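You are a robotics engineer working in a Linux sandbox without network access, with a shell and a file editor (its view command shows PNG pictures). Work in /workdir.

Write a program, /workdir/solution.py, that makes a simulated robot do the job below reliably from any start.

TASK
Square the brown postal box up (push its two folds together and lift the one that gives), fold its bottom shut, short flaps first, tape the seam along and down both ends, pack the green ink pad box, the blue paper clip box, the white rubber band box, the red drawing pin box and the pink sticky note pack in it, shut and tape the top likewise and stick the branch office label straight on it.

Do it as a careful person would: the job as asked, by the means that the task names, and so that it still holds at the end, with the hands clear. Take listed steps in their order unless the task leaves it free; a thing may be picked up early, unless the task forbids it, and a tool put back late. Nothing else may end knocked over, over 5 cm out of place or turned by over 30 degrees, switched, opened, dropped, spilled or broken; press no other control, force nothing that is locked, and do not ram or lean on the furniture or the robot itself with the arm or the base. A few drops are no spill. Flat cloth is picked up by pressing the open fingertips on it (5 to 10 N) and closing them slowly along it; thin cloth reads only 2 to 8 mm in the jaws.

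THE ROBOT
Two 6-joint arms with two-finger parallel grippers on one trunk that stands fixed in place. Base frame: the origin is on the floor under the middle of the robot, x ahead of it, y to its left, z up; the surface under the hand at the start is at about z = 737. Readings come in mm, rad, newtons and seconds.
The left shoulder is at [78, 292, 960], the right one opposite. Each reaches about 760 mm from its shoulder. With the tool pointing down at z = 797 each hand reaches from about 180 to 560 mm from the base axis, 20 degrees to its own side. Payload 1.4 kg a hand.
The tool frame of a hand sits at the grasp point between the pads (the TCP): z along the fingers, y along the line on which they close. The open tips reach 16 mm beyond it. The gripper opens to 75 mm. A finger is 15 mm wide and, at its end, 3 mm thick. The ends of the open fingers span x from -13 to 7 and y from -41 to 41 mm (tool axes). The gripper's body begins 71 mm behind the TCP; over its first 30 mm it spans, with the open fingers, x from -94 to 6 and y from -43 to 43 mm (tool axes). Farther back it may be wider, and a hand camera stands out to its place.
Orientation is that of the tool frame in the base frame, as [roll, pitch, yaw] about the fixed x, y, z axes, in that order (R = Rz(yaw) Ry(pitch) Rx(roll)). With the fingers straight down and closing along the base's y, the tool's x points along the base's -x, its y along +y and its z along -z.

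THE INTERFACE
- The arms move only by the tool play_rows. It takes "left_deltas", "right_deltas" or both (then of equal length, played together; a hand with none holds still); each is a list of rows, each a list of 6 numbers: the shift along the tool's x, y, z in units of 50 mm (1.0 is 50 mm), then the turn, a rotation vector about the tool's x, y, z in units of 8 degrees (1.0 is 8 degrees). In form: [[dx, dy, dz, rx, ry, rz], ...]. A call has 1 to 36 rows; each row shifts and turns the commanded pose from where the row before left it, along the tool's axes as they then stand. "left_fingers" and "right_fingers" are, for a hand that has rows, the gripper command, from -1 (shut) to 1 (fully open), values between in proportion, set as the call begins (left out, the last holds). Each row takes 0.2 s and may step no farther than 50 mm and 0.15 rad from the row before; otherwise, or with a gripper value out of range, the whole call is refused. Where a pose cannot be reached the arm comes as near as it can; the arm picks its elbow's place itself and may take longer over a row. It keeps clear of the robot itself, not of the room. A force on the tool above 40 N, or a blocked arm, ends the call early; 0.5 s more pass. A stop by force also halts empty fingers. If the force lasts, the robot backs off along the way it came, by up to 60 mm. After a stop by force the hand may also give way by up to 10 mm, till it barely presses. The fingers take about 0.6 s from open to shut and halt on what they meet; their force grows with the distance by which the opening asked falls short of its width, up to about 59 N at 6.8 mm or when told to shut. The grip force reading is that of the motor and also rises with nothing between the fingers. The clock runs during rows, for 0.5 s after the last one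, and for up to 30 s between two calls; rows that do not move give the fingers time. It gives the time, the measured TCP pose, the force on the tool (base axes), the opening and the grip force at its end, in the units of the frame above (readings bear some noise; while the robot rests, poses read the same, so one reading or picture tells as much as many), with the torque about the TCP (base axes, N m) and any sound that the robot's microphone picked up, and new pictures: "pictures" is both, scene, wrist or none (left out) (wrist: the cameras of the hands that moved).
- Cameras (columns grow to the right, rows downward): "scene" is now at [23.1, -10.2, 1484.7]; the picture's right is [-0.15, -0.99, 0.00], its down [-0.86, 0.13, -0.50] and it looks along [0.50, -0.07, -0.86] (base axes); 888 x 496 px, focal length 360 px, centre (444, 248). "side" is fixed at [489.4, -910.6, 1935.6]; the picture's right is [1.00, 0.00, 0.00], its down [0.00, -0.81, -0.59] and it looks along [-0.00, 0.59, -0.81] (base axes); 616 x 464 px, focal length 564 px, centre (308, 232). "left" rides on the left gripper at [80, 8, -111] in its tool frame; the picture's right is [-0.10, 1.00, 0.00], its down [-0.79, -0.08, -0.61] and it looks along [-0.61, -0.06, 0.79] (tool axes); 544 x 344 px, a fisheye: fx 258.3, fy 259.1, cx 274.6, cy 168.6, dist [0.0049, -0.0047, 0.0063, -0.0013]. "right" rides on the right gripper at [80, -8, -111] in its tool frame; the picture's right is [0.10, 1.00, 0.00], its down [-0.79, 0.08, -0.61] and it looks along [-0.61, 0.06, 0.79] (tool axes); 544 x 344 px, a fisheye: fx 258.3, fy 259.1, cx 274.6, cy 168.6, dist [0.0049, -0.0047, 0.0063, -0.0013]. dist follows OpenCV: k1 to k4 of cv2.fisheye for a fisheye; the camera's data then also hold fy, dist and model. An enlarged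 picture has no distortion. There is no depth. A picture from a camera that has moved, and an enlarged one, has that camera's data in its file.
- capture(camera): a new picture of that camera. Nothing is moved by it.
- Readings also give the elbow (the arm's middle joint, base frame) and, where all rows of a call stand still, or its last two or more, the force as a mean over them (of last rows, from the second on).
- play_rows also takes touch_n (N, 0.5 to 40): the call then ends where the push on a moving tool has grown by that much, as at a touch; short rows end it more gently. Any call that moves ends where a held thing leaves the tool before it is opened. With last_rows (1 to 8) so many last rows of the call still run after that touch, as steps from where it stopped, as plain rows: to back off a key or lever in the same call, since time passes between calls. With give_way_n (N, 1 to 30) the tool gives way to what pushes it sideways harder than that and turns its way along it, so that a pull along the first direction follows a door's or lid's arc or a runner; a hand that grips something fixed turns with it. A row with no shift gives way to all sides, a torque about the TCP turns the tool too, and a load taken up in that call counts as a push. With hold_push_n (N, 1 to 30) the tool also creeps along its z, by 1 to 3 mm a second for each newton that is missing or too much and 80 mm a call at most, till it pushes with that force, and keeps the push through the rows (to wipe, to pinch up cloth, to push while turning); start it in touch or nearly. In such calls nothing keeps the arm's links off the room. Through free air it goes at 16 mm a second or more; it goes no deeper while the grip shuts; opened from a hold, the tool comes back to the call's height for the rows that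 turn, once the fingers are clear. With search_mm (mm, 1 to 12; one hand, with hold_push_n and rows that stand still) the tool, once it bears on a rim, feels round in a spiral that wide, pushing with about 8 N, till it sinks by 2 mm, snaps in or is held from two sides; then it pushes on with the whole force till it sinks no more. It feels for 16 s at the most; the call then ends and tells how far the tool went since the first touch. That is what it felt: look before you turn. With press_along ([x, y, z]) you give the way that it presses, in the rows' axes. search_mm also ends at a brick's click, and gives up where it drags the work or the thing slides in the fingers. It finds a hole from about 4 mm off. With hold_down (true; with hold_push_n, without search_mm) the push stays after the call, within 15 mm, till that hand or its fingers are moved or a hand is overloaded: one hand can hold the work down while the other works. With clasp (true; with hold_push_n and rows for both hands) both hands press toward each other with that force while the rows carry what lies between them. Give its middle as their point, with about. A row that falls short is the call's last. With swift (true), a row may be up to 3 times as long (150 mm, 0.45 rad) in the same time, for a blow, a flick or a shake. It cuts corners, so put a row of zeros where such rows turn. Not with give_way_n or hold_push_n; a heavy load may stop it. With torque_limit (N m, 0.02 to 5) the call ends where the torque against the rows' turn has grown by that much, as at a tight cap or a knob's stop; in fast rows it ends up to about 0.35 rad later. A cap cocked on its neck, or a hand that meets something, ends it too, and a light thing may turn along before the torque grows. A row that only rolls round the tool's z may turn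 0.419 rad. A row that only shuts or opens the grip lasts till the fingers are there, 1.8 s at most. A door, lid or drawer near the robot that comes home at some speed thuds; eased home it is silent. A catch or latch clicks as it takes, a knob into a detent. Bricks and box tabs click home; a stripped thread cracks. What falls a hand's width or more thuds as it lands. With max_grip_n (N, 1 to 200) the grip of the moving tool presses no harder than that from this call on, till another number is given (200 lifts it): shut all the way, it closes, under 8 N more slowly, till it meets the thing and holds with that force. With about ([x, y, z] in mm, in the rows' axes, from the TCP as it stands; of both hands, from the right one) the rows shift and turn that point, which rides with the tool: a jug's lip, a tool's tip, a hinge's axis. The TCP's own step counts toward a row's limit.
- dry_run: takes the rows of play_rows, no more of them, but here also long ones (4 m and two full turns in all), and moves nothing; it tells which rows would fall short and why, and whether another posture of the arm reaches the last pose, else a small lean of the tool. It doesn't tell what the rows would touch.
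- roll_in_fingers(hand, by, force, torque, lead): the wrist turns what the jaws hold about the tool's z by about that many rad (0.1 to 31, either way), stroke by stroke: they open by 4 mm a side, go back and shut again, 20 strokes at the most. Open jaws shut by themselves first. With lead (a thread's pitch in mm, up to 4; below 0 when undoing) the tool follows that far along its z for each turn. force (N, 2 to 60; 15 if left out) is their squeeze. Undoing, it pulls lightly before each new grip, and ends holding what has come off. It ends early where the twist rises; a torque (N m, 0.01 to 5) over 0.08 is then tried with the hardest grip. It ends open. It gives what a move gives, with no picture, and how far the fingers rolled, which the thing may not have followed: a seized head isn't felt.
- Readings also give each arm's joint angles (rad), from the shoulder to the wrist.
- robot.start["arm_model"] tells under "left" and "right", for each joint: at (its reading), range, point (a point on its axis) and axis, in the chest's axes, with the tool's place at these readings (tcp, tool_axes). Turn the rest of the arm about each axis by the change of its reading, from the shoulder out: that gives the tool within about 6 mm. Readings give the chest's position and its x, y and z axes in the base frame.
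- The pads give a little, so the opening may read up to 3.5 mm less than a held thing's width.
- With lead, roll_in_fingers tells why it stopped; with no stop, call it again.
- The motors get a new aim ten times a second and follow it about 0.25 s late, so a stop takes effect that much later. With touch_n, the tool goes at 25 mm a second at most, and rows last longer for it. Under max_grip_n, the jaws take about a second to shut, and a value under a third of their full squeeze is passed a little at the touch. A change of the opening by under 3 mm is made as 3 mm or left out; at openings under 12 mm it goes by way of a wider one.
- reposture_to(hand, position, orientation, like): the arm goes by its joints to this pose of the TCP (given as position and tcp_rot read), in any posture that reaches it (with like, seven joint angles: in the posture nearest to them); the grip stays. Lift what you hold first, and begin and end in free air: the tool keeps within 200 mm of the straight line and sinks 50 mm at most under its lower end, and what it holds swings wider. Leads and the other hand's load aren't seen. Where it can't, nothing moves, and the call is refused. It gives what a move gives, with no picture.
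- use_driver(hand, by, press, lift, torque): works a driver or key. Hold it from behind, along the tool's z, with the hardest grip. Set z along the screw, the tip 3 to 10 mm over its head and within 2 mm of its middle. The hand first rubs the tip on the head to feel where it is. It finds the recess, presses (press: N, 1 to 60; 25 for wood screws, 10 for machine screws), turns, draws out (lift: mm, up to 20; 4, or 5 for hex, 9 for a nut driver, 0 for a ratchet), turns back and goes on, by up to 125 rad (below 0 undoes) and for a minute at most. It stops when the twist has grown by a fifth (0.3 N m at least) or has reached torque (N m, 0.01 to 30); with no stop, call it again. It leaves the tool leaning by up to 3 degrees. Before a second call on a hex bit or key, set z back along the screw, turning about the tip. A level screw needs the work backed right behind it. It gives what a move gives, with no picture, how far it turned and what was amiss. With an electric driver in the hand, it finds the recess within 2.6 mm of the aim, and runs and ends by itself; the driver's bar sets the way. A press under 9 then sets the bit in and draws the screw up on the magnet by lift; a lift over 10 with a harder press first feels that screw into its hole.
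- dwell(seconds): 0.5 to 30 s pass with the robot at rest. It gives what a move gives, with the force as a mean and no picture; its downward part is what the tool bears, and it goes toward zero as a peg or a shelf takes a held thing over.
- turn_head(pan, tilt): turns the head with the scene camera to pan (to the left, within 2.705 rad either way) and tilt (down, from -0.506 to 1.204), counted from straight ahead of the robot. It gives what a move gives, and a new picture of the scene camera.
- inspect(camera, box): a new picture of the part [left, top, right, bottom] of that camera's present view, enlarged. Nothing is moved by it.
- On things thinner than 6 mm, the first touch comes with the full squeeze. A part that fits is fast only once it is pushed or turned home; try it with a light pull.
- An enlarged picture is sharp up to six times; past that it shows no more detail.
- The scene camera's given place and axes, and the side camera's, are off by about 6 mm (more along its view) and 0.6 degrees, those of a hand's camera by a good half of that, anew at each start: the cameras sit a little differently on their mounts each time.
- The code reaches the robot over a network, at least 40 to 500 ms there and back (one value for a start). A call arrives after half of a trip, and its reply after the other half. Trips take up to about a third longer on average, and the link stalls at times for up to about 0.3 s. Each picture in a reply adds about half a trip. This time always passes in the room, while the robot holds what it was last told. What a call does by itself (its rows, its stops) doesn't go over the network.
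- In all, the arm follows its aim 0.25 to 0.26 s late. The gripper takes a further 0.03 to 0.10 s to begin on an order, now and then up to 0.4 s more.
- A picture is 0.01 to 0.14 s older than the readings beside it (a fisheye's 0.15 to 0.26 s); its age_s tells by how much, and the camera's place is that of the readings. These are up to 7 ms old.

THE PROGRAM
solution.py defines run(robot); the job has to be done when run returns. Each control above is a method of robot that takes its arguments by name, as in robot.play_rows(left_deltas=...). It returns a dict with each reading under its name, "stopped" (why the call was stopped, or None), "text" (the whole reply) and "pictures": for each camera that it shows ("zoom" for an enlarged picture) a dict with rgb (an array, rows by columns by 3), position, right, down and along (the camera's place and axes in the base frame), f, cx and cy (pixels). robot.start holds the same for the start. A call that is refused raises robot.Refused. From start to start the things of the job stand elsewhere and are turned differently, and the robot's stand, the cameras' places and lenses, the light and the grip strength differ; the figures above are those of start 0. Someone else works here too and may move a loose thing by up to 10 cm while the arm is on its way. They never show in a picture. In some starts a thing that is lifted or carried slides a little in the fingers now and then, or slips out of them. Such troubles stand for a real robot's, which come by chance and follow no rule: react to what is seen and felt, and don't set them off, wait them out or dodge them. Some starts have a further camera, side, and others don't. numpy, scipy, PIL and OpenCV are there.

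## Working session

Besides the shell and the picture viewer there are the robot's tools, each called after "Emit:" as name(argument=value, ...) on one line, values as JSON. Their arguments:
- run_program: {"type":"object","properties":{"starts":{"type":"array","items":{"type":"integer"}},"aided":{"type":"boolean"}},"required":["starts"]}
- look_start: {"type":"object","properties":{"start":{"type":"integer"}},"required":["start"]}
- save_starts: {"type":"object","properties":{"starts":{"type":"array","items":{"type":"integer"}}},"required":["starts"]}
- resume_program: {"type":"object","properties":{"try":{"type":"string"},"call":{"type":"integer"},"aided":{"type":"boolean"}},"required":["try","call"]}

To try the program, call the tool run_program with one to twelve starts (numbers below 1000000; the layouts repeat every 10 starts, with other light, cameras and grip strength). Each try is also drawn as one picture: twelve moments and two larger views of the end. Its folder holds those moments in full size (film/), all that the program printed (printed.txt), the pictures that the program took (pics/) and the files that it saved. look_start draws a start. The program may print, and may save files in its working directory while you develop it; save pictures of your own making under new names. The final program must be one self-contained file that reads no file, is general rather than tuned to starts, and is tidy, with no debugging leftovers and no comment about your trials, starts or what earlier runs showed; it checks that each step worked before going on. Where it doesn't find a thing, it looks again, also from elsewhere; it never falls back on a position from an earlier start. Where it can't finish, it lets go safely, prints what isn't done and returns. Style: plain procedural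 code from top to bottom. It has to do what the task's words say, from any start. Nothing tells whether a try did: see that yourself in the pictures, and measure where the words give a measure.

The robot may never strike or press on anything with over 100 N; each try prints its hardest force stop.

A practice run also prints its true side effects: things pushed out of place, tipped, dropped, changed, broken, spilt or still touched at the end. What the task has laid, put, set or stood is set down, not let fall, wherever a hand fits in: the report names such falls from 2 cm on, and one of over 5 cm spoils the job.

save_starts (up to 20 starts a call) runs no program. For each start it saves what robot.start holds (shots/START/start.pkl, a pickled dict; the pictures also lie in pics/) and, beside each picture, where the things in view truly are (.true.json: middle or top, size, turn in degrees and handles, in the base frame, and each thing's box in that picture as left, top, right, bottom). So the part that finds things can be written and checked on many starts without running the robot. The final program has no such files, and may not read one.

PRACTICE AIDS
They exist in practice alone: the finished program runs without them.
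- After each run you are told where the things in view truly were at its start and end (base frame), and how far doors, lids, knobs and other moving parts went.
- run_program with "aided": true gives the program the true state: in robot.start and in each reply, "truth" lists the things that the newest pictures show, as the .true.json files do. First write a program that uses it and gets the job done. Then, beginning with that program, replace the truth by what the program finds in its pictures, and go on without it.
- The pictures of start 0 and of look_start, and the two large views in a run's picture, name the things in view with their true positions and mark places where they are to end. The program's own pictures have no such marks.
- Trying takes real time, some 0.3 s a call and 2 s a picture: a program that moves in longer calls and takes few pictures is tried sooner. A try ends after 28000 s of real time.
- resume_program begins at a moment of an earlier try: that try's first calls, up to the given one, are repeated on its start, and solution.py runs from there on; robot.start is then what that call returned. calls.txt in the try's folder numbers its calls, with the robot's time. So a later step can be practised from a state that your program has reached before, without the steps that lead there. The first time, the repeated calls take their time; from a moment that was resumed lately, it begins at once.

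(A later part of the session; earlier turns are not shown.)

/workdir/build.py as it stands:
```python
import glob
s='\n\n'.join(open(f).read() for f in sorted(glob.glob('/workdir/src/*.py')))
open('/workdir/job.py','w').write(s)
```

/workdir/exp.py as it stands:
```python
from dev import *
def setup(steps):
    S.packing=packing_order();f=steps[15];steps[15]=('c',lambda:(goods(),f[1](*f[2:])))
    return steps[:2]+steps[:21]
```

```bash
cd /workdir && cat src/00_basics.py src/20_motion.py src/30_plan.py
```

```text
"""Squares up a flat postal box, shuts and tapes its bottom, packs it, shuts and tapes its top and labels it.

Lengths are in mm, angles in degrees and forces in N. Places are in the base frame unless told otherwise.
"""
import itertools
from collections import namedtuple
from types import SimpleNamespace

import cv2
import numpy as np
from scipy.spatial.transform import Rotation

S = SimpleNamespace()  # all that is known about the robot and the room during a run


def trace(name): pass  # DEV
def troubled(): pass  # DEV
class Failed(Exception):
    """A step of the job did not work."""


# ---------------------------------------------------------------- geometry

X, Y, Z = np.eye(3)
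NIL = np.zeros(3)


def vec(*values):
    return np.array(values, float)


def cos(angle):
    return np.cos(np.radians(angle))


def sin(angle):
    return np.sin(np.radians(angle))


def atan2(y, x):
    return np.degrees(np.arctan2(y, x))


def wrap(angle, period=360):
    return (angle + period / 2) % period - period / 2


def dot(a, b):
    return np.einsum("...i,...i", a, b)


def norm(v):
    return np.sqrt(dot(v, v))


def unit(v):
    return v / (norm(v)[..., None] + 1e-12)


def level(azimuth):
    """The horizontal unit vector with this azimuth."""
    return np.stack([cos(azimuth), sin(azimuth), np.zeros(np.shape(azimuth))], -1)


def azimuth(v):
    return atan2(v[..., 1], v[..., 0])


def turn(axis, angle=1.0):
    """The rotation by angle about a unit axis, or by a rotation vector alone."""
    return Rotation.from_rotvec(np.radians(axis * angle)).as_matrix()


def turn_vector(R):
    return np.degrees(Rotation.from_matrix(R).as_rotvec())


def axes(z, x):
    """The frame with this z axis whose x axis is as near to x as it can be."""
    z = unit(z)
    x = unit(x - z * (x @ z))
    return np.stack([x, np.cross(z, x), z], -1)


def pointing(heading, dip, roll=0):
    """A tool's axes with the fingers along a heading and dip; the camera is underneath, or rolled toward the left."""
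    return turn(Z, heading) @ turn(Y, 90 + dip) @ turn(Z, roll)
# ---------------------------------------------------------------- moving and feeling

# What a hand carries and by which grip: its weight and, in the tool's frame, its centre and the balls that cover it.
Load = namedtuple("Load", "thing grip weight centre balls")


def read_pose(hand):
    return vec(*S.reply[hand + "_position"]), Rotation.from_euler("xyz", S.reply[hand + "_tcp_rot"]).as_matrix()


def read_joints(hand):
    return joints_for(hand, [Aim(*read_pose(hand), at=NIL)], NO_ERROR)[0][0]


def gap(hand):
    return S.reply[hand + "_finger_gap"]


def true_joints(hand, effort=0):
    arm, q = S.arm[hand], read_joints(hand)
    return q + arm.error[0] + sag(hand, q, arm.heading, effort + load_torques(hand, posture(hand, q)))


def take_over(hand):
    """Carry on from where the arm stands, whatever it was meant to do."""
    arm = S.arm[hand]
    arm.q = true_joints(hand)
    now = posture(hand, arm.q)
    arm.aim = Aim(now.p, now.R, at=NIL)


def feel(hand, at=None):
    """Where the tool truly is and with what force it pushes, from the lag of its motors."""
    arm = S.arm[hand]
    at = arm.aim.at if at is None else at
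    now = posture(hand, true_joints(hand))
    lag = joints_for(hand, [arm.sent], NO_ERROR)[0][0] - read_joints(hand)
    lag -= 0.8 * FRICTION * arm.heading.clip(-1, 1) + SOFTNESS * load_torques(hand, now)
    levers = torques(now, now.p + now.R @ at, np.eye(3)).T
    rows = np.vstack([levers * (SOFTNESS / FRICTION)[:, None], np.eye(3) / 20])
    force = np.linalg.lstsq(rows, np.r_[lag / FRICTION, NIL], rcond=None)[0]
    now = posture(hand, true_joints(hand, levers @ force))
    return Aim(now.p + now.R @ at, now.R, force, at)


def blend(a, b, count):
    """Even steps from the aim a to the aim b."""
    swing = turn_vector(a.R.T @ b.R)
    return [Aim(a.p + (b.p - a.p) * s, a.R @ turn(swing, s), a.force + (b.force - a.force) * s, a.at + (b.at - a.at) * s, b.gap)
            for s in np.arange(1, count + 1) / count]


def step_count(a, b, mm, deg):
    shift = norm(b.p - a.p - a.R @ (b.at - a.at))
    return int(np.ceil(max(shift / mm, norm(turn_vector(a.R.T @ b.R)) / deg, norm(b.force - a.force) / 4, 1e-6)))


def commands(hand, aims):
    """The poses to ask for so that the soft arm truly follows the aims and pushes as they say."""
    arm = S.arm[hand]
    q = joints_for(hand, aims)[0]
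    headings = []
    for step in np.diff(q, axis=0, prepend=[arm.q]):
        arm.heading = arm.heading + (np.sign(step) - arm.heading) * np.minimum(1, abs(step) / 0.4)
        headings.append(arm.heading)
    arm.q, arm.aim = q[-1], aims[-1]
    poses = posture(hand, q)
    effort = torques(poses, np.array([a.p for a in aims]), np.array([a.force for a in aims])) + load_torques(hand, poses)
    q = q - arm.error[0] - sag(hand, q, headings, effort) + FRICTION * headings + SOFTNESS * effort
    poses = posture(hand, np.clip(q, JOINT_MIN, JOINT_MAX), NO_ERROR)
    return [Aim(p, R, at=NIL) for p, R in zip(poses.p, poses.R)]


def play(paths, **options):
    """Send one aim a row for each hand in paths; the fingers are set as the first row begins."""
    rows = {hand: [] for hand in paths}
    for goals in zip(*[commands(hand, aims) for hand, aims in paths.items()]):
        count = max(step_count(S.arm[hand].sent, goal, 49, 8.4) for hand, goal in zip(paths, goals))
        for hand, goal in zip(paths, goals):
            for pose in blend(S.arm[hand].sent, goal, count):
                last, S.arm[hand].sent = S.arm[hand].sent, pose
                rows[hand].append(np.r_[(pose.p - last.p) @ last.R / 50, turn_vector(last.R.T @ pose.R) / 8].tolist())
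    for hand, aims in paths.items():
        if aims[-1].gap is not None:
            S.arm[hand].gap = aims[-1].gap
            options[hand + "_fingers"] = float(aims[-1].gap / 37.5 - 1)
    for first in range(0, max(map(len, rows.values())), 36):
        S.reply = S.robot.play_rows(**{hand + "_deltas": rows[hand][first:first + 36] for hand in rows}, **options)
        stopped = S.reply["stopped"]
        lost = [hand for hand in paths if stopped or hand + " hand out of reach" in S.reply["text"]]
        for hand in lost:
            S.arm[hand].sent = Aim(*read_pose(hand), at=NIL)
            if not stopped:  # only a stop resets the commanded pose by itself
                S.reply = S.robot.reposture_to(hand=hand, position=S.reply[hand + "_position"], orientation=S.reply[hand + "_tcp_rot"])
            take_over(hand)
        if lost:
            raise Failed(f"a move fell short ({stopped or 'out of reach'})")


def move(paths, mm=25, deg=6, rest=1, **options):
    """Go straight through lists of aims, one for each hand; the hands pass their n-th aims together."""
    last, calls = {hand: S.arm[hand].aim for hand in paths}, []
    for index in range(max(map(len, paths.values()))):
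        goals = {hand: aims[min(index, len(aims) - 1)] for hand, aims in paths.items()}
        count = max(step_count(last[hand], goals[hand], mm, deg) for hand in paths)
        if not calls or any(goals[hand].gap != last[hand].gap for hand in paths):
            calls.append({hand: [] for hand in paths})
        for hand in paths:
            calls[-1][hand] += blend(last[hand], goals[hand], count)
        last = goals
    for call in calls:
        play({hand: aims + aims[-1:] * rest for hand, aims in call.items()}, **options)


def fingers(hand, opening, rows=3, **options):
    play({hand: [opened(S.arm[hand].aim, opening)] * rows}, **options)


def settle(*hands, within=1.2):
    """Nudge joints that friction has left short, till the free tools are where they are meant to be."""
    for _ in range(3):
        astray = []
        for hand in hands:
            arm, q = S.arm[hand], true_joints(hand)
            if norm(posture(hand, q).p - posture(hand, arm.q).p) > within:
                short = arm.q - q
                lead = np.sign(short) * np.maximum(np.sign(short) * (arm.heading + short / FRICTION), 0.7)
                arm.heading = np.where(abs(short) > 0.07, np.clip(lead, -2.5, 2.5), arm.heading)
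                astray.append(hand)
        if not astray:
            return
        play({hand: [S.arm[hand].aim] * 2 for hand in astray})
# ---------------------------------------------------------------- keeping clear of things

Solid = namedtuple("Solid", "centre R half")
# Balls (x, y, z, radius) that cover the gripper's body and camera, and one finger from its pad outward.
HAND_BALLS = np.array([(x, y, -86, 27) for x in (-16, -72) for y in (-21, 21)]
                      + [(-44, 0, -122, 34), (10, 0, -126, 15), (38, 0, -126, 15), (64, 0, -126, 15), (89, 0, -123, 24)], float)
FINGER_BALLS = np.array([(3, 2, 12, 4.5), (-9, 2, 12, 4.5), (-2, 4, -8, 9), (-22, 4, -8, 8), (-4, 6, -32, 11), (-24, 6, -32, 11),
                         (-44, 5, -32, 9), (-6, 8, -58, 13), (-36, 8, -58, 13), (-68, 6, -58, 11)])


def cover(hand, q, gaps=None, load=None):
    """Balls that cover the arm, from its foot out to its load: their centres for each row of q, and their radii."""
    poses, load = posture(hand, q), load or S.arm[hand].load
    line = poses.pivots - 190 * Z * (np.arange(6) == 0)[:, None]
    centres, radii = [], []
    for joint, (count, radius) in enumerate(((3, 52), (4, 48), (5, 40), (2, 36))):
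        along = np.arange(1, count + 1)[:, None] / count
        centres.append(line[:, joint, None] * (1 - along) + line[:, joint + 1, None] * along)
        radii += [radius] * count
    half_gaps = np.array([S.arm[hand].gap if gap is None else gap for gap in gaps or [None]])[:, None, None] / 2
    for balls, side in [(HAND_BALLS, 0), (FINGER_BALLS, 1), (FINGER_BALLS * vec(1, -1, 1, 1), -1)] + ([(load.balls, 0)] if load else []):
        centres.append(poses.p[:, None] + (balls[:, :3] + side * half_gaps * Y) @ poses.R.transpose(0, 2, 1))
        radii += list(balls[:, 3])
    return np.concatenate(centres, 1), np.array(radii)


def distance(solid, points):
    beyond = abs((points - solid.centre) @ solid.R) - solid.half
    return norm(np.maximum(beyond, 0)) + np.minimum(np.maximum(np.maximum(beyond[..., 0], beyond[..., 1]), beyond[..., 2]), 0)


def room_round(points, ignored, radii=0):
    """The least room between balls and the things in the room."""
    centre, R, half = map(np.array, zip(*[solid for name in S.solids if name not in ignored for solid in S.solids[name]]))
    gaps = distance(Solid(centre[:, None], R, half[:, None]), points.reshape(-1, 3)).min(0)
    return (gaps.reshape(points.shape[:-1]) - radii).min(-1)


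def between(a, a_radii, b, b_radii):
    """The room between two sets of balls, row by row."""
    squares = dot(a, a)[:, :, None] + dot(b, b)[:, None] - 2 * a @ b.transpose(0, 2, 1)
    return (np.sqrt(abs(squares)) - a_radii[:, None] - b_radii).min((1, 2))


def clearance(covers, touching=(), moving=HANDS):
    """The least room around the moving arms for each row of their covers."""
    room = [between(*covers["left"], *covers["right"])] if len(covers) == 2 else []
    for centres, radii in [covers[hand] for hand in covers if hand in moving]:
        room.append(between(centres[:, :10], radii[:10], centres[:, 14:], radii[14:]))
        centres, radii = centres[:, 4:], radii[4:]
        room.append(room_round(centres, touching, radii))
        room.append((centres[..., 2] - radii - S.table)[:, radii > (9 if "table" in touching else 0)].min(1))
    return np.min(np.broadcast_arrays(*room), 0)


# Lists of aims by hand, and how easily the arms follow them: the least of their spare range (degrees) and room (mm).
Plan = namedtuple("Plan", "ease paths choice", defaults=(None,))


def rate(paths, touching=(), choice=None, load=None):
    """The plan for these paths; load is what the right hand will carry by then."""
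    covers, spare = {}, np.inf
    for hand, aims in paths.items():
        q, margin = joints_for(hand, aims)
        if margin.min() < -15:
            return Plan(margin.min(), paths, choice)
        asked = q + SOFTNESS * torques(posture(hand, q), np.array([aim.p for aim in aims]), np.array([aim.force for aim in aims]))
        spare = min(spare, margin.min(), (asked - JOINT_MIN).min() + 4, (JOINT_MAX - asked).min() + 4)
        covers[hand] = cover(hand, q, [aim.gap for aim in aims], load if hand == "right" else None)
    return Plan(min(spare, clearance(covers, touching).min()), paths, choice)


def easiest(plans, enough=10):
    """The first of the plans that is easy enough, else the easiest one."""
    best = Plan(-np.inf, {})
    for plan in plans:
        best = plan if plan.ease > best.ease else best
        if best.ease >= enough:
            break
    return best


def both(plan_for):
    """One plan out of those for either hand."""
    left, right = map(plan_for, HANDS)
    return Plan(min(left.ease, right.ease), {**left.paths, **right.paths}, right.choice)


def feasible(plan):
    print("   ease", repr(plan.ease) if hasattr(plan.ease, "why") else "%.0f" % plan.ease) if plan.ease < 5 else None  # DEV
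    if plan.ease < -4:
        raise Failed("the arms have no room or reach for the next move")
    return plan


def part(paths, first, end=None):
    return {hand: aims[first:end] for hand, aims in paths.items()}


def starts(paths):
    return {hand: aims[0] for hand, aims in paths.items()}


def by_preference(*ranges):
    """All combinations of the values, those with early values first."""
    picks = sorted(itertools.product(*[range(len(values)) for values in ranges]), key=lambda pick: sum(i * i for i in pick))
    return [tuple(values[i] for values, i in zip(ranges, pick)) for pick in picks]


PACE = vec(4.5, 5, 6, 7, 7, 8)  # how far each joint goes in one row of a free move


def travel(goals, rest=1, pace=1.0, **options):
    """Take the hands through free air to their goals, round whatever is in the way."""
    start = np.array([S.arm[hand].q for hand in HANDS])
    end = np.array([joints_for(hand, [goals[hand]])[0][0] if hand in goals else S.arm[hand].q for hand in HANDS])
    moving = np.array([[hand in goals] for hand in HANDS])

    def rows_of(stops):
        legs = [np.linspace(a, b, int(np.ceil((abs(b - a) / PACE).max() / pace)) + 1)[1:] for a, b in zip(stops, stops[1:])]
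        return np.concatenate([[stops[0]]] + legs)

    def shortfall(rows):
        rows = np.insert(rows, np.arange(1, len(rows)), (rows[1:] + rows[:-1]) / 2, 0)
        room = clearance({hand: cover(hand, rows[:, i], [goals.get(hand, S.arm[hand].aim).gap]) for i, hand in enumerate(HANDS)}, moving=goals)
        ramp = 2.0 * np.arange(len(rows)) - 2
        return (np.minimum(22, np.minimum(room[0] + ramp, room[-1] + ramp[::-1])) - room).max()

    random = np.random.default_rng(0)
    routes = [[start, end]]
    for spread in np.linspace(3, 35, 500):
        shares = np.sort(random.uniform(-0.2, 1.2, (2, 2, 1)), 0).clip(0, 1)[:random.integers(1, 3)]
        detours = start + (end - start) * shares + moving * spread * (random.normal(size=(len(shares), 2, 6)) * 0.6 - vec(0, 0.7, 0.3, 0, 0, 0))
        routes.append([start, *np.where(moving, np.clip(detours, JOINT_MIN + 8, JOINT_MAX - 8), start), end])
    best, least = None, np.inf
    for rows in sorted(map(rows_of, routes), key=len):
        value = shortfall(rows)
        if value < least:
            best, least = rows, value
        if value <= 0:
            break
    if least > 15:
        raise Failed("there is no free way for the arms")
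    paths = {}
    for hand, goal in goals.items():
        poses = posture(hand, best[1:-1, HANDS.index(hand)])
        paths[hand] = [Aim(p, R, at=NIL) for p, R in zip(poses.p, poses.R)] + [goal] * (1 + rest)
    play(paths, **options)
```

```bash
cd /workdir && cat src/75_pack.py src/90_main.py src/80_label.py src/62_carry.py
```

```text
# ---------------------------------------------------------------- packing
# The hand is nearly as long as the box, so its slant settles where along the box it sets a thing down.

FLOOR, PACKED_END = 7.5, -99
Slot = namedtuple("Slot", "slants across right_end bottom")


def size_of(good):
    _, _, length, width, _, height = good.blocks[0]
    return length, width, height


def packing_order():
    """The goods and their slots: two at the box's right end, the two nearest in its middle, and the last on top."""
    by_distance = sorted(GOODS, key=lambda good: norm(S.place[good.name][:3] - SHOULDER["left"]))
    first, second, last = sorted(by_distance[2:], key=size_of)
    slanting = (35, 41)
    ends = [(first, Slot(slanting, -33, PACKED_END, FLOOR)), (second, Slot(slanting, 33, PACKED_END, FLOOR))]
    middles = [(good, Slot(range(0, int((80 - size_of(other)[0]) / 1.7), 3), slot.across, PACKED_END + size_of(other)[0] + 9, FLOOR))
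               for good, (other, slot) in zip(by_distance[1::-1], ends)]
    return ends + middles + [(last, Slot(slanting, 26, PACKED_END, FLOOR + size_of(second)[2]))]


def plan_packing(box, good, slot):
    """The way down into a slot; the choice is the grip that goes with it."""
    length, width, height = size_of(good)
    touching = [other.name for other in GOODS] + ["box", "table"]

    def plan(slant):
        along = max(-6 - 1.7 * slant, -62)
        grip = Aim(vec(min(slot.right_end - along, -13) + length / 2, 0, max(21, height - 5)), pointing(0, 90 - slant), NIL, NIL, width + 20)
        way = [Aim(vec(slot.across * share, along, z), turn(Y, -slot.across / 4) @ pointing(-90, 90 - lean), NIL, NIL, 0) for share, z, lean
               in ((0.5, 215, max(slant, 25)), (0.7, 110, max(slant, 6)), (0.8, 75, slant), (1, slot.bottom + grip.p[2], slant))]
        pick, put = rate({"left": [aim_on(S.place[good.name], grip)]}, touching), rate(paths_on(box.place, {"left": way}), touching, grip)
        centres, radii = cover("left", joints_for("left", pick.paths["left"])[0], [grip.gap])
        return put._replace(ease=min(put.ease + 3, pick.ease + 9, (distance(box_solid(box), centres) - radii).min()))
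    return easiest(map(plan, slot.slants))


def plan_all_packing(box):
    return Plan(min(plan_packing(box, good, slot).ease for good, slot in S.packing), {})


def holds(hand, width):
    return abs(gap(hand) - width) < 6


def pack_next():
    good, slot = S.packing[0]
    width = size_of(good)[1]
    look_at_box(8 * FLAPS, hands=("left",))
    bring_box(azimuth(S.home), plan_all_packing, enough=0)
    _, paths, grip = plan_packing(S.box, good, slot)
    aim = reach_for(good, "left", grip, 65 * Z)
    move({"left": [over(aim, 30), aim]}, mm=15)
    settle("left")
    fingers("left", 0, rows=5, max_grip_n=22)
    print("   gap", gap("left"))  # DEV
    if not holds("left", width):
        move({"left": [aim, over(aim)]})
        raise Failed(f"the fingers missed the {good.name}")
    S.arm["left"].load = Load(good, grip, 0.6, -grip.p @ grip.R, np.array([np.r_[(15 * Z - grip.p) @ grip.R, 30]]))
    del S.solids[good.name]
    move({"left": [over(S.arm["left"].aim, 70)]}, mm=15, rest=0)
    travel(starts(paths))
    move(part(paths, 1, 3), mm=12)
    settle("left")
    goal = paths["left"][-1]
    move({"left": [over(goal, 4), pushing(goal, -1.5 * Z)]}, mm=7)
    print("   down", grip.p, feel("left").p - goal.p, feel("left").force)  # DEV
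    trace("in")  # DEV
    if astray("left") > 25 or not holds("left", width):
        raise Failed(f"the {good.name} did not go into the box")
    S.arm["left"].load = None
    del S.packing[0]
    move({"left": [opened(goal, width + 8)]}, rest=2, max_grip_n=200)
    move({"left": [opened(aim, width + 8) for aim in [over(goal, 22)] + paths["left"][-2::-1]]}, mm=14, rest=0)
# ---------------------------------------------------------------- the job

def begin(robot):
    S.robot, S.reply, S.scene_error = robot, robot.start, NO_ERROR
    S.arm = {hand: SimpleNamespace(error=USUAL_ERROR, load=None, gap=gap(hand), heading=np.zeros(6),
                                   sent=Aim(*read_pose(hand), at=NIL)) for hand in HANDS}
    for hand in HANDS:
        take_over(hand)
    S.view = {camera: view_of(robot.start["pictures"][camera], camera) for camera in HANDS + ("scene",)}
    S.table = 825  # until the table has been seen, keep well above it and short of its far half
    S.solids = {"robot": solids_of([(-32, 0, 400, 780, 0, 795), (0, 0, 100, 100, 0, 1500)], np.zeros(4)),
                "card": solids_of([(750, 0, 400, 900, 0, 1020)], np.zeros(4))}
    S.place = {}


def let_go():
    """After a mishap, take the hands off the box, and put back what they still hold."""
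    for hand in HANDS:
        arm, now = S.arm[hand], shifted(feel(hand, NIL), NIL)
        if arm.load and gap(hand) < 10:
            S.place[arm.load.thing.name], arm.load = np.r_[now.p[:2], S.table, 0], None
        way = [opened(now, 0 if arm.load else min(75, gap(hand) + 12))]
        while len(way) < 14 and clearance({hand: cover(hand, joints_for(hand, way[-1:])[0])})[0] < 15:
            steps = [shifted(way[-1], 15 * unit(Z - back * now.R[:, 2])) for back in ((2,) if len(way) < 3 else (0, 0.7, 2))]
            way.append(easiest((rate({hand: [step]}, tuple(S.solids), step) for step in steps), enough=2).choice)
        move({hand: way[:1] + list(itertools.takewhile(lambda aim: joints_for(hand, [aim])[1][0] > 0, way[1:]))}, mm=12)
    for hand in HANDS:
        if S.arm[hand].load:
            put_back(hand)


def stand_up():
    if S.box.lying:
        carry(place_for(azimuth(S.home), (), 90).choice if S.box.lower_flaps else place_for(azimuth(S.home), FOLDING, 90).choice, 90)
    if S.box.lying:
        raise Failed("the box still lies on its side")


def turn_for_taping():
    bring_box(azimuth(S.home) + 55, plan_taping)


def overturn():
    if not S.box.lower_flaps:
        bring_box(azimuth(S.home) + 20, lambda box: plan_overturning(box, box.place))
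        carry(place_for(S.box.place[3], (), 180).choice, 180)
    stand_up()
    if not S.box.lower_flaps:
        raise Failed("the box still stands bottom up")


def set_for_packing():
    S.packing = packing_order()
    bring_box(azimuth(S.home), plan_all_packing)


def shutting(end):
    return [(f"creasing the right {end} flap", crease_short_flap, "right", "left"),
            (f"creasing the left {end} flap", crease_short_flap, "left", "right"),
            (f"folding the {end} shut", fold_flaps),
            (f"turning the box for taping its {end}", turn_for_taping),
            (f"taping the {end}", tape_seam)]


STEPS = [("looking round", survey),
         ("squaring the box up", square_up),
         ("standing it bottom up", stand_up),
         *shutting("bottom"),
         ("turning the box over", overturn),
         ("setting it for packing", set_for_packing),
         *[(f"packing thing {index + 1} of {len(GOODS)}", pack_next) for index in range(len(GOODS))],
         *shutting("top"),
         ("putting the tape gun back", put_gun_home),
         ("sticking the label on", stick_label)]
ATTEMPTS = 4


def carried_out(name, step, *arguments):
    """Try a step until it has worked, letting go after each mishap. Tells whether it did."""
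    for _ in range(ATTEMPTS):
        try:
            step(*arguments)
            return True
        except (Failed, S.robot.Refused) as mishap:
            print(f"Trouble with {name}: {mishap}.")
            troubled()  # DEV
        for _ in range(2):
            try:
                let_go()
                break
            except (Failed, S.robot.Refused) as mishap:
                print(f"Trouble with letting go: {mishap}.")
    return False


def run(robot):
    begin(robot)
    to_do = list(STEPS)
    while to_do and carried_out(*to_do[0]):
        del to_do[0]
    carried_out("taking the hands away", travel, {hand: resting(hand) for hand in HANDS})
    print("Not done: " + "; ".join(name for name, *_ in to_do) + "." if to_do else "The parcel is packed, taped and labelled.")
# ---------------------------------------------------------------- labelling

def plan_labelling(box):
    def plan(heading, dip, roll):
        grip = Aim(vec(-39, 0, 75), pointing(heading, dip, roll), NIL, TIP, 30)
        pick = [shifted(grip, -45 * X), grip, shifted(grip, 110 * Z)]
        put = [Aim(vec(-36, -75, 98 + rise), turn(Z, 90) @ grip.R, NIL, TIP, 0) for rise in (80, 0)]
        return Plan(min(rate(paths_on(S.place[LABEL.name], {"right": pick}), (LABEL.name,)).ease,
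                        rate(paths_on(box.place, {"right": put}), ("box",)).ease), {}, (heading, dip, roll))
    return easiest(itertools.starmap(plan, by_preference((0, -20, -40, 20), (15, 25, 35), (90, -90))))


def stick_label():
    feasible(plan_labelling(S.box))
# ---------------------------------------------------------------- turning and tipping the box between both hands

def middle(box):
    """The height of the walls' middle over the table."""
    return 78.5 if box.lying else 47.3 if box.lower_flaps else 121.5


def moved(box, place, tip=0):
    """The box as it will be at another place, tipped away from the robot by 0, 90 or 180 degrees."""
    box = SimpleNamespace(**{**vars(box), "place": place})
    if tip and not box.lying:
        box.lower_flaps, box.angles = 90, 90 * WALLS
    box.lying ^= tip == 90
    return box


def within_table(points):
    """How far points lie within what is known of the table."""
    return min(cv2.pointPolygonTest(S.table_top, (float(x), float(y)), True) for x, y, _ in points)


LATTICE = np.mgrid[-1:1:5j, -1:1:7j, -1:1:5j].reshape(3, -1).T


def box_room(box, poses):
    """The room that the box has at these poses of its middle, the last of them on the table."""
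    low, high = extent(box)
    body = (low + high) / 2 + LATTICE * (high - low) / 2 - middle(box) * Z
    swept = np.array([centre + body @ R.T for centre, R in poses])
    return min(room_round(swept, ("box",), 5).min(), within_table(swept[-1, [0, 4, 30, 34, -35, -31, -5, -1]]) + 45)


def sweep(box, place, tip):
    """The box's poses on its way to a place, and the room that it has on this way."""
    end, poses = moved(box, place, tip), []
    for share in np.linspace(0, 1, 7):
        x, y, _, yaw = box.place + (place - box.place) * share
        height = middle(box) * cos(tip * share) + middle(end) * sin(tip * share)
        poses.append((vec(x, y, S.table + height), turn(Z, yaw) @ turn(Y, tip * share)))
    return poses, box_room(box, poses[1:]) + max(5, 8 - box_room(box, poses[:1]))


def plan_raising(box, place):
    """One hand pinches the upper flap of the lying box and stands it on its far end, or leads the standing box by this flap."""
    poses, room = sweep(box, place, 90 * box.lying)
    poses = poses if box.lying else [(centre, R @ turn(Y, 90)) for centre, R in poses]

    def plan(hand, heading, dip, along):
        point = vec(-88, -SIDE[hand] * along - 150 * cos(box.angles[0]), 150 * sin(box.angles[0]) - 73)
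        tool = pointing(SIDE[hand] * heading, 0, -90 * SIDE[hand])
        held = [Aim(centre + R @ point, R @ turn(Y, max(dip - 15 * i, 0)) @ tool, gap=0) for i, (centre, R) in enumerate(poses)]
        free = [[opened(shifted(aim, -back * aim.R[:, 2]), 34) for back in (65, 0)] for aim in (held[0], held[-1])]
        lifted = [shifted(aim, 8 * Z) for aim in held[1:]]
        return rate({hand: free[0] + held[:1] + lifted + [pushing(held[-1], -1.5 * Z)] + free[1][::-1]}, ("box",), hand)
    styles = by_preference((25, 40, 10, 52), (0, 10, 20), (0, 40), HANDS[::-1])
    plan = easiest(plan(style[-1], *style[:-1]) for style in styles if room > -4)
    return plan._replace(ease=min(plan.ease, room))


def wall_tools(hand, grips, swinging):
    """The ways in which a hand can set its shut fingertips on a wall.

    They grip the card only if they stand nearly square to it, and let it swing only if they touch it with a corner.
    """
    inward, rolls = SIDE[hand] * Y, range(-30, 151, 15)
    slants = range(25, 76, 10) if not grips else (17,) if swinging else (8, 17)
    spins = vec(-35, -15, 15, 35, 145, 165, 195, 215) if grips and swinging else np.arange(0, 360, 30)
    tools = np.array([axes(cos(slant) * inward + sin(slant) * (cos(roll) * X - sin(roll) * Z), inward) for slant in slants for roll in rolls])
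    tools = (tools[:, None] @ turn(Z, spins[:, None])).reshape(-1, 3, 3)
    balls, radii = (HAND_BALLS[:, :3] - TIP) @ tools.transpose(0, 2, 1), HAND_BALLS[:, 3]
    return tools[((balls @ inward + radii < 0) | (balls @ Z - radii > 85) & (not swinging)).all(1)]


def corner_tools(hand):
    """The ways in which a hand can set its open fingers astride a corner of the box."""
    inward, leans = SIDE[hand] * Y, (-0.05, 0.15, 0.35, 0.6, 0.9)
    pointings = [unit(a * (inward + X) + b * (inward - X) - Z) for a in leans for b in leans]
    return np.array([axes(z, np.cross(across, z)) for z in pointings for across in (X, -X)])


# Of two hands on opposite walls, one has to grip; the other merely pushes.
SLIDING_TOOLS, SWINGING_TOOLS = [[{hand: wall_tools(hand, hand == gripping, swinging) for hand in HANDS} for gripping in HANDS]
                                 for swinging in (False, True)]
CORNER_TOOLS = {hand: corner_tools(hand) for hand in HANDS}


def plan_clasp(stations, room, tools, spin, width, force=10, opening=0):
    """Both hands squeeze the box between them, along its y axis turned by spin, and take the point midway through the stations."""
    stations = np.array(stations[:1] * 2 + stations + stations[-1:] * 2)
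    turns, free = turn(Z, stations[:, 3:] + spin), np.pad(np.zeros(len(stations) - 4), 2, "linear_ramp", end_values=2)[:, None]
    plan = Plan(min(room, 12), {})
    for hand in sorted(HANDS, key=lambda hand: len(tools[hand])):
        inwards, R, best = turns @ (SIDE[hand] * Y), turns @ tools[hand][:, None], Plan(-np.inf, {})
        points = stations[:, :3] - inwards * (width / 2 + 1.5) - (free > 1) * (16 * inwards + (14 + opening) * R[..., 2])
        corners = vec(0, 0, 15) + vec(8, 3, 0) * np.tanh(8 * SIDE[hand] * tools[hand][:, 1])
        margins = joints_at(hand, points - dot(R, corners[:, None, None]), R)[1].min(1)
        for i in np.argsort(-margins)[:40]:
            if min(margins[i], plan.ease) <= max(best.ease, -8):
                break
            aims = [Aim(*pose, corners[i], opening) for pose in zip(points[i], R[i], force * inwards * (free == 0))]
            best = easiest((best, rate({hand: aims}, ("box",))), np.inf)
        plan = Plan(min(plan.ease, best.ease), {**plan.paths, **best.paths})
        if plan.ease < -8:
            break
    return plan


def plan_sliding(box, place):
    """The box is led by a flap while it is limp, between two walls once its bottom is folded, and by two corners once that is taped."""
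    if not box.lower_flaps and box.angles[2] < 20:
        return plan_raising(box, place)
    poses, room = sweep(box, place, 0)
    stations = [np.r_[centre + 12 * Z, azimuth(R[:, 0])] for centre, R in poses]
    if box.lower_flaps or box.angles[1] == 90:
        return easiest(plan_clasp(stations, room, CORNER_TOOLS, spin, 230, 7, 44) for spin in (-33, 33))
    stations[-1][3] += np.clip(place[3] - box.place[3], -2, 2)  # it lags as it is turned
    return easiest(plan_clasp(stations, room, tools, *way) for way in ((0, 227), (-90, 157)) for tools in SLIDING_TOOLS)


def plan_overturning(box, place):
    """Lifted off its middle by shut fingertips, the box swings past its side. It is then rolled over its bottom edge."""
    arc = [vec(-95, 0, 180)] + [vec(130 * sin(angle) - 78.5, 0, 130 * cos(angle)) for angle in (-8, 8, 22, 35, 48, 60)]
    stations = [np.r_[spot_on(box.place, vec(-35, 0, middle(box) - 22)), box.place[3]]] + [np.r_[spot_on(place, point), place[3]] for point in arc]
    room = sweep(box, place, 0)[1]
    return easiest(plan_clasp(stations, room, tools, 0, 227) for tools in SWINGING_TOOLS)


MOVES = {0: plan_sliding, 90: plan_raising, 180: plan_overturning}


def best_place(near, sway, *eases, tries=500):
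    """A place about as far as sway from near, at which the least of these measures of ease is high enough, or highest."""
    random, leaders, eases = np.random.default_rng(0), [Plan(-np.inf, {}, near)] * 4, list(eases)
    for attempt in range(tries):
        refining = attempt > tries / 5 and attempt % 2
        centre = leaders[random.integers(4)].choice if refining else near
        place, least = centre + sway * random.normal(size=4) * random.choice((0.1, 0.3) if refining else (1, 1.8)) * min(1, attempt / 40), np.inf
        rival = next((i for i, leader in enumerate(leaders) if (abs(leader.choice - place) <= sway).all()), -1)
        for ease in eases:
            least = min(least, ease(place))
            if least <= leaders[rival].ease:
                break
        else:
            leaders[rival] = Plan(least, {}, place)
            leaders.sort(key=lambda leader: -leader.ease)
        if leaders[0].ease >= 10 - 5 * attempt / tries:
            break
    return leaders[0]


def place_for(yaw, uses, tip=0):
    """A place about where the box lay flat, at which the plans in uses are easy; if tip is given, it is tipped there."""
    eases = [lambda place, use=use: use(moved(S.box, place, tip)).ease for use in (plan_standing, *uses)]
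    eases += [lambda place: MOVES[tip](S.box, place).ease] * bool(tip)
    return feasible(best_place(np.r_[S.home[:3], yaw], vec(45, 55, 0, 15), *eases))


def plan_standing(box):
    return Plan(box_room(box, [(box.place[:3] + middle(box) * Z, turn(Z, box.place[3]))]), {})


def bring_box(yaw, *uses, enough=5):
    """Slide the box, in stages if need be, to a place where the plans in uses are easy; yaw is about how it has to stand."""
    goal = None
    for _ in range(5):
        ease = min(use(S.box).ease for use in uses)
        if ease < enough:
            goal = goal or place_for(yaw, uses)
        if ease >= enough or ease >= min(goal.ease - 3, 3):
            feasible(Plan(ease, {}))  # DEV
            return
        stage = Plan(plan_sliding(S.box, goal.choice).ease, {}, goal.choice)
        if stage.ease < 4:
            stage = easiest((stage, best_place((S.box.place + goal.choice) / 2, vec(30, 30, 0, 10), lambda place: plan_sliding(S.box, place).ease - 2,
                                               lambda place: plan_sliding(moved(S.box, place), goal.choice).ease - 2, tries=60)))
        carry(feasible(stage).choice)
    raise Failed("the box did not get to where it can be worked on")


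def carry(place, tip=0):
    """Take the box to a place, tipping it on the way, and see how it has come to stand."""
    paths = approach(lambda: MOVES[tip](S.box, place))
    stances = [moved(S.box, place, angle) for angle in range(0, tip + 1, 90)]
    (carry_clasped if len(paths) == 2 else carry_pinched)(paths)
    note_box(**vars(stances[-1]))
    look_at_box(RIGID if S.box.lower_flaps or S.box.angles[2] > 20 else 10 * WALLS, others=stances[:-1])


def carry_clasped(paths):
    width = norm(paths["left"][1].p - paths["right"][1].p) - 2
    for first, end, rest in ((1, 3, 1), (3, 4, 4), (4, 7, 0), (7, -2, 2)):
        move(part(paths, first, end), mm=9, deg=4, rest=rest)
        print("   span %.1f" % (span() - width), end="")  # DEV
        if abs(span() - width) > 16:
            break
    trace("carried")  # DEV
    holds = {hand: S.arm[hand].aim for hand in HANDS}
    move({hand: [shifted(aim, NIL), shifted(aim, -16 * unit(aim.force) - (14 + aim.gap) * aim.R[:, 2])] for hand, aim in holds.items()}, mm=12)


def carry_pinched(paths):
    hand, = paths
    move(part(paths, 1, 2), mm=15)
    fingers(hand, 0, rows=5, max_grip_n=25)
    if 1 < gap(hand) < 9:
        move(part(paths, 3, -2), mm=14, deg=5)
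    trace("raised")  # DEV
    fingers(hand, 34)
    move({hand: [shifted(S.arm[hand].aim, -65 * S.arm[hand].aim.R[:, 2])]})
```

```bash
cd /workdir && echo "job.Slot.__new__.__defaults__=(0,)" >> dev.py && python3 build.py
```

```text
(no output)
```

Emit:
resume_program(try="064_start6", call=190, aided=true)

```text
start 6: the program ran to its end; ended at 1224 s after 341 calls; force stops 0; side effects: none; picture: runs/069_start6/film.png
truly, at the start (base frame, mm): brown postal box middle [453.0, 29.0, 744.0], turned -87.0 degrees; green ink pad box middle [482.0, 236.0, 761.0], turned 87.0 degrees; brown postal box inside top [413.0, 27.0, 820.0], turned -87.0 degrees; blue paper clip box middle [592.0, 231.0, 763.0], turned 87.0 degrees; white rubber band box middle [418.0, 329.0, 765.0], turned 87.0 degrees; red drawing pin box middle [600.0, 320.0, 764.0], turned 87.0 degrees; pink sticky note pack middle [512.0, 324.0, 766.0], turned 87.0 degrees; branch office label middle [492.0, -503.0, 817.0], turned -90.0 degrees; brown postal box back bottom flap middle [377.0, -125.0, 753.0], turned to 0.0 degrees (shut 90.0, open 0.0); brown postal box right bottom flap middle [383.0, -160.0, 746.0], turned to -0.0 degrees (shut 90.0, open 0.0); goods board middle [506.0, 280.0, 746.0], turned 87.0 degrees; brown postal box front bottom flap middle [369.0, 25.0, 744.0], turned to 0.0 degrees (shut 90.0, open 0.0); brown postal box left bottom flap middle [371.0, 60.0, 750.0], turned to 0.0 degrees (shut 90.0, open 0.0); brown postal box back wall middle [461.0, -120.0, 753.0], turned to 178.0 degrees (shut 90.0, open 0.0); brown postal box right wall middle [463.0, -156.0, 746.0], turned to 2.0 degrees (shut 90.0, open 0.0); brown postal box left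 wall middle [451.0, 64.0, 750.0], turned to 2.0 degrees (shut 90.0, open 0.0)
truly, at the end (base frame, mm): brown postal box middle [480.0, 42.0, 789.0], turned -81.0 degrees; blue paper clip box middle [440.0, -21.0, 790.0], turned 12.0 degrees; white rubber band box middle [438.0, 39.0, 762.0], turned 10.0 degrees; red drawing pin box middle [447.0, -29.0, 763.0], turned 9.0 degrees; pink sticky note pack middle [382.0, -45.0, 765.0], turned 10.0 degrees; branch office label middle [492.0, -503.0, 817.0], turned -90.0 degrees; brown postal box back top flap middle [358.0, 23.0, 859.0], turned to 51.1 degrees (shut 90.0, open 0.0); brown postal box front top flap middle [455.0, 38.0, 863.0], turned to 43.4 degrees (shut 90.0, open 0.0); brown postal box left top flap middle [393.0, 103.0, 833.0], turned to 87.2 degrees (shut 90.0, open 0.0); brown postal box right top flap middle [417.0, -43.0, 833.0], turned to 86.8 degrees (shut 90.0, open 0.0); brown postal box back wall middle [329.0, 18.0, 789.0], turned to 89.8 degrees (shut 90.0, open 0.0); brown postal box right wall middle [422.0, -80.0, 789.0], turned to 90.2 degrees (shut 90.0, open 0.0); brown postal box left wall middle [387.0, 140.0, 789.0], turned to 90.2 degrees (shut 90.0, open 0.0); brown postal box back bottom flap middle [366.0, 24.0, 744.0], turned to 90.0 degrees (shut 90.0, open 0.0); brown postal box left bottom flap middle [393.0, 103.0, 747.0], turned to 89.7 degrees (shut 90.0, open 0.0); brown postal box right bottom flap middle [417.0, -43.0, 747.0], turned to 89.7 degrees (shut 90.0, open 0.0)
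truly, parts that move: brown postal box back bottom flap turns from 90 (shut) to 0 (open) degrees: 0 at the start, 0 to 90.2 on the way, 90 at the end; brown postal box right bottom flap turns from 90 (shut) to 0 (open) degrees: -0 at the start, -0 to 89.9 on the way, 89.7 at the end; brown postal box front bottom flap turns from 90 (shut) to 0 (open) degrees: 0 at the start, 0 to 90.2 on the way, 90 at the end; brown postal box left bottom flap turns from 90 (shut) to 0 (open) degrees: 0 at the start, 0 to 89.9 on the way, 89.7 at the end; brown postal box back wall turns from 90 (shut) to 0 (open) degrees: 178 at the start, 89.8 to 178 on the way, 89.8 at the end; brown postal box right wall turns from 90 (shut) to 0 (open) degrees: 2 at the start, 2 to 90.2 on the way, 90.2 at the end; brown postal box left wall turns from 90 (shut) to 0 (open) degrees: 2 at the start, 2 to 90.2 on the way, 90.2 at the end; brown postal box back top flap turns from 90 (shut) to 0 (open) degrees: 1 at the start, -0.9 to 90.3 on the way, 51.1 at the end
```

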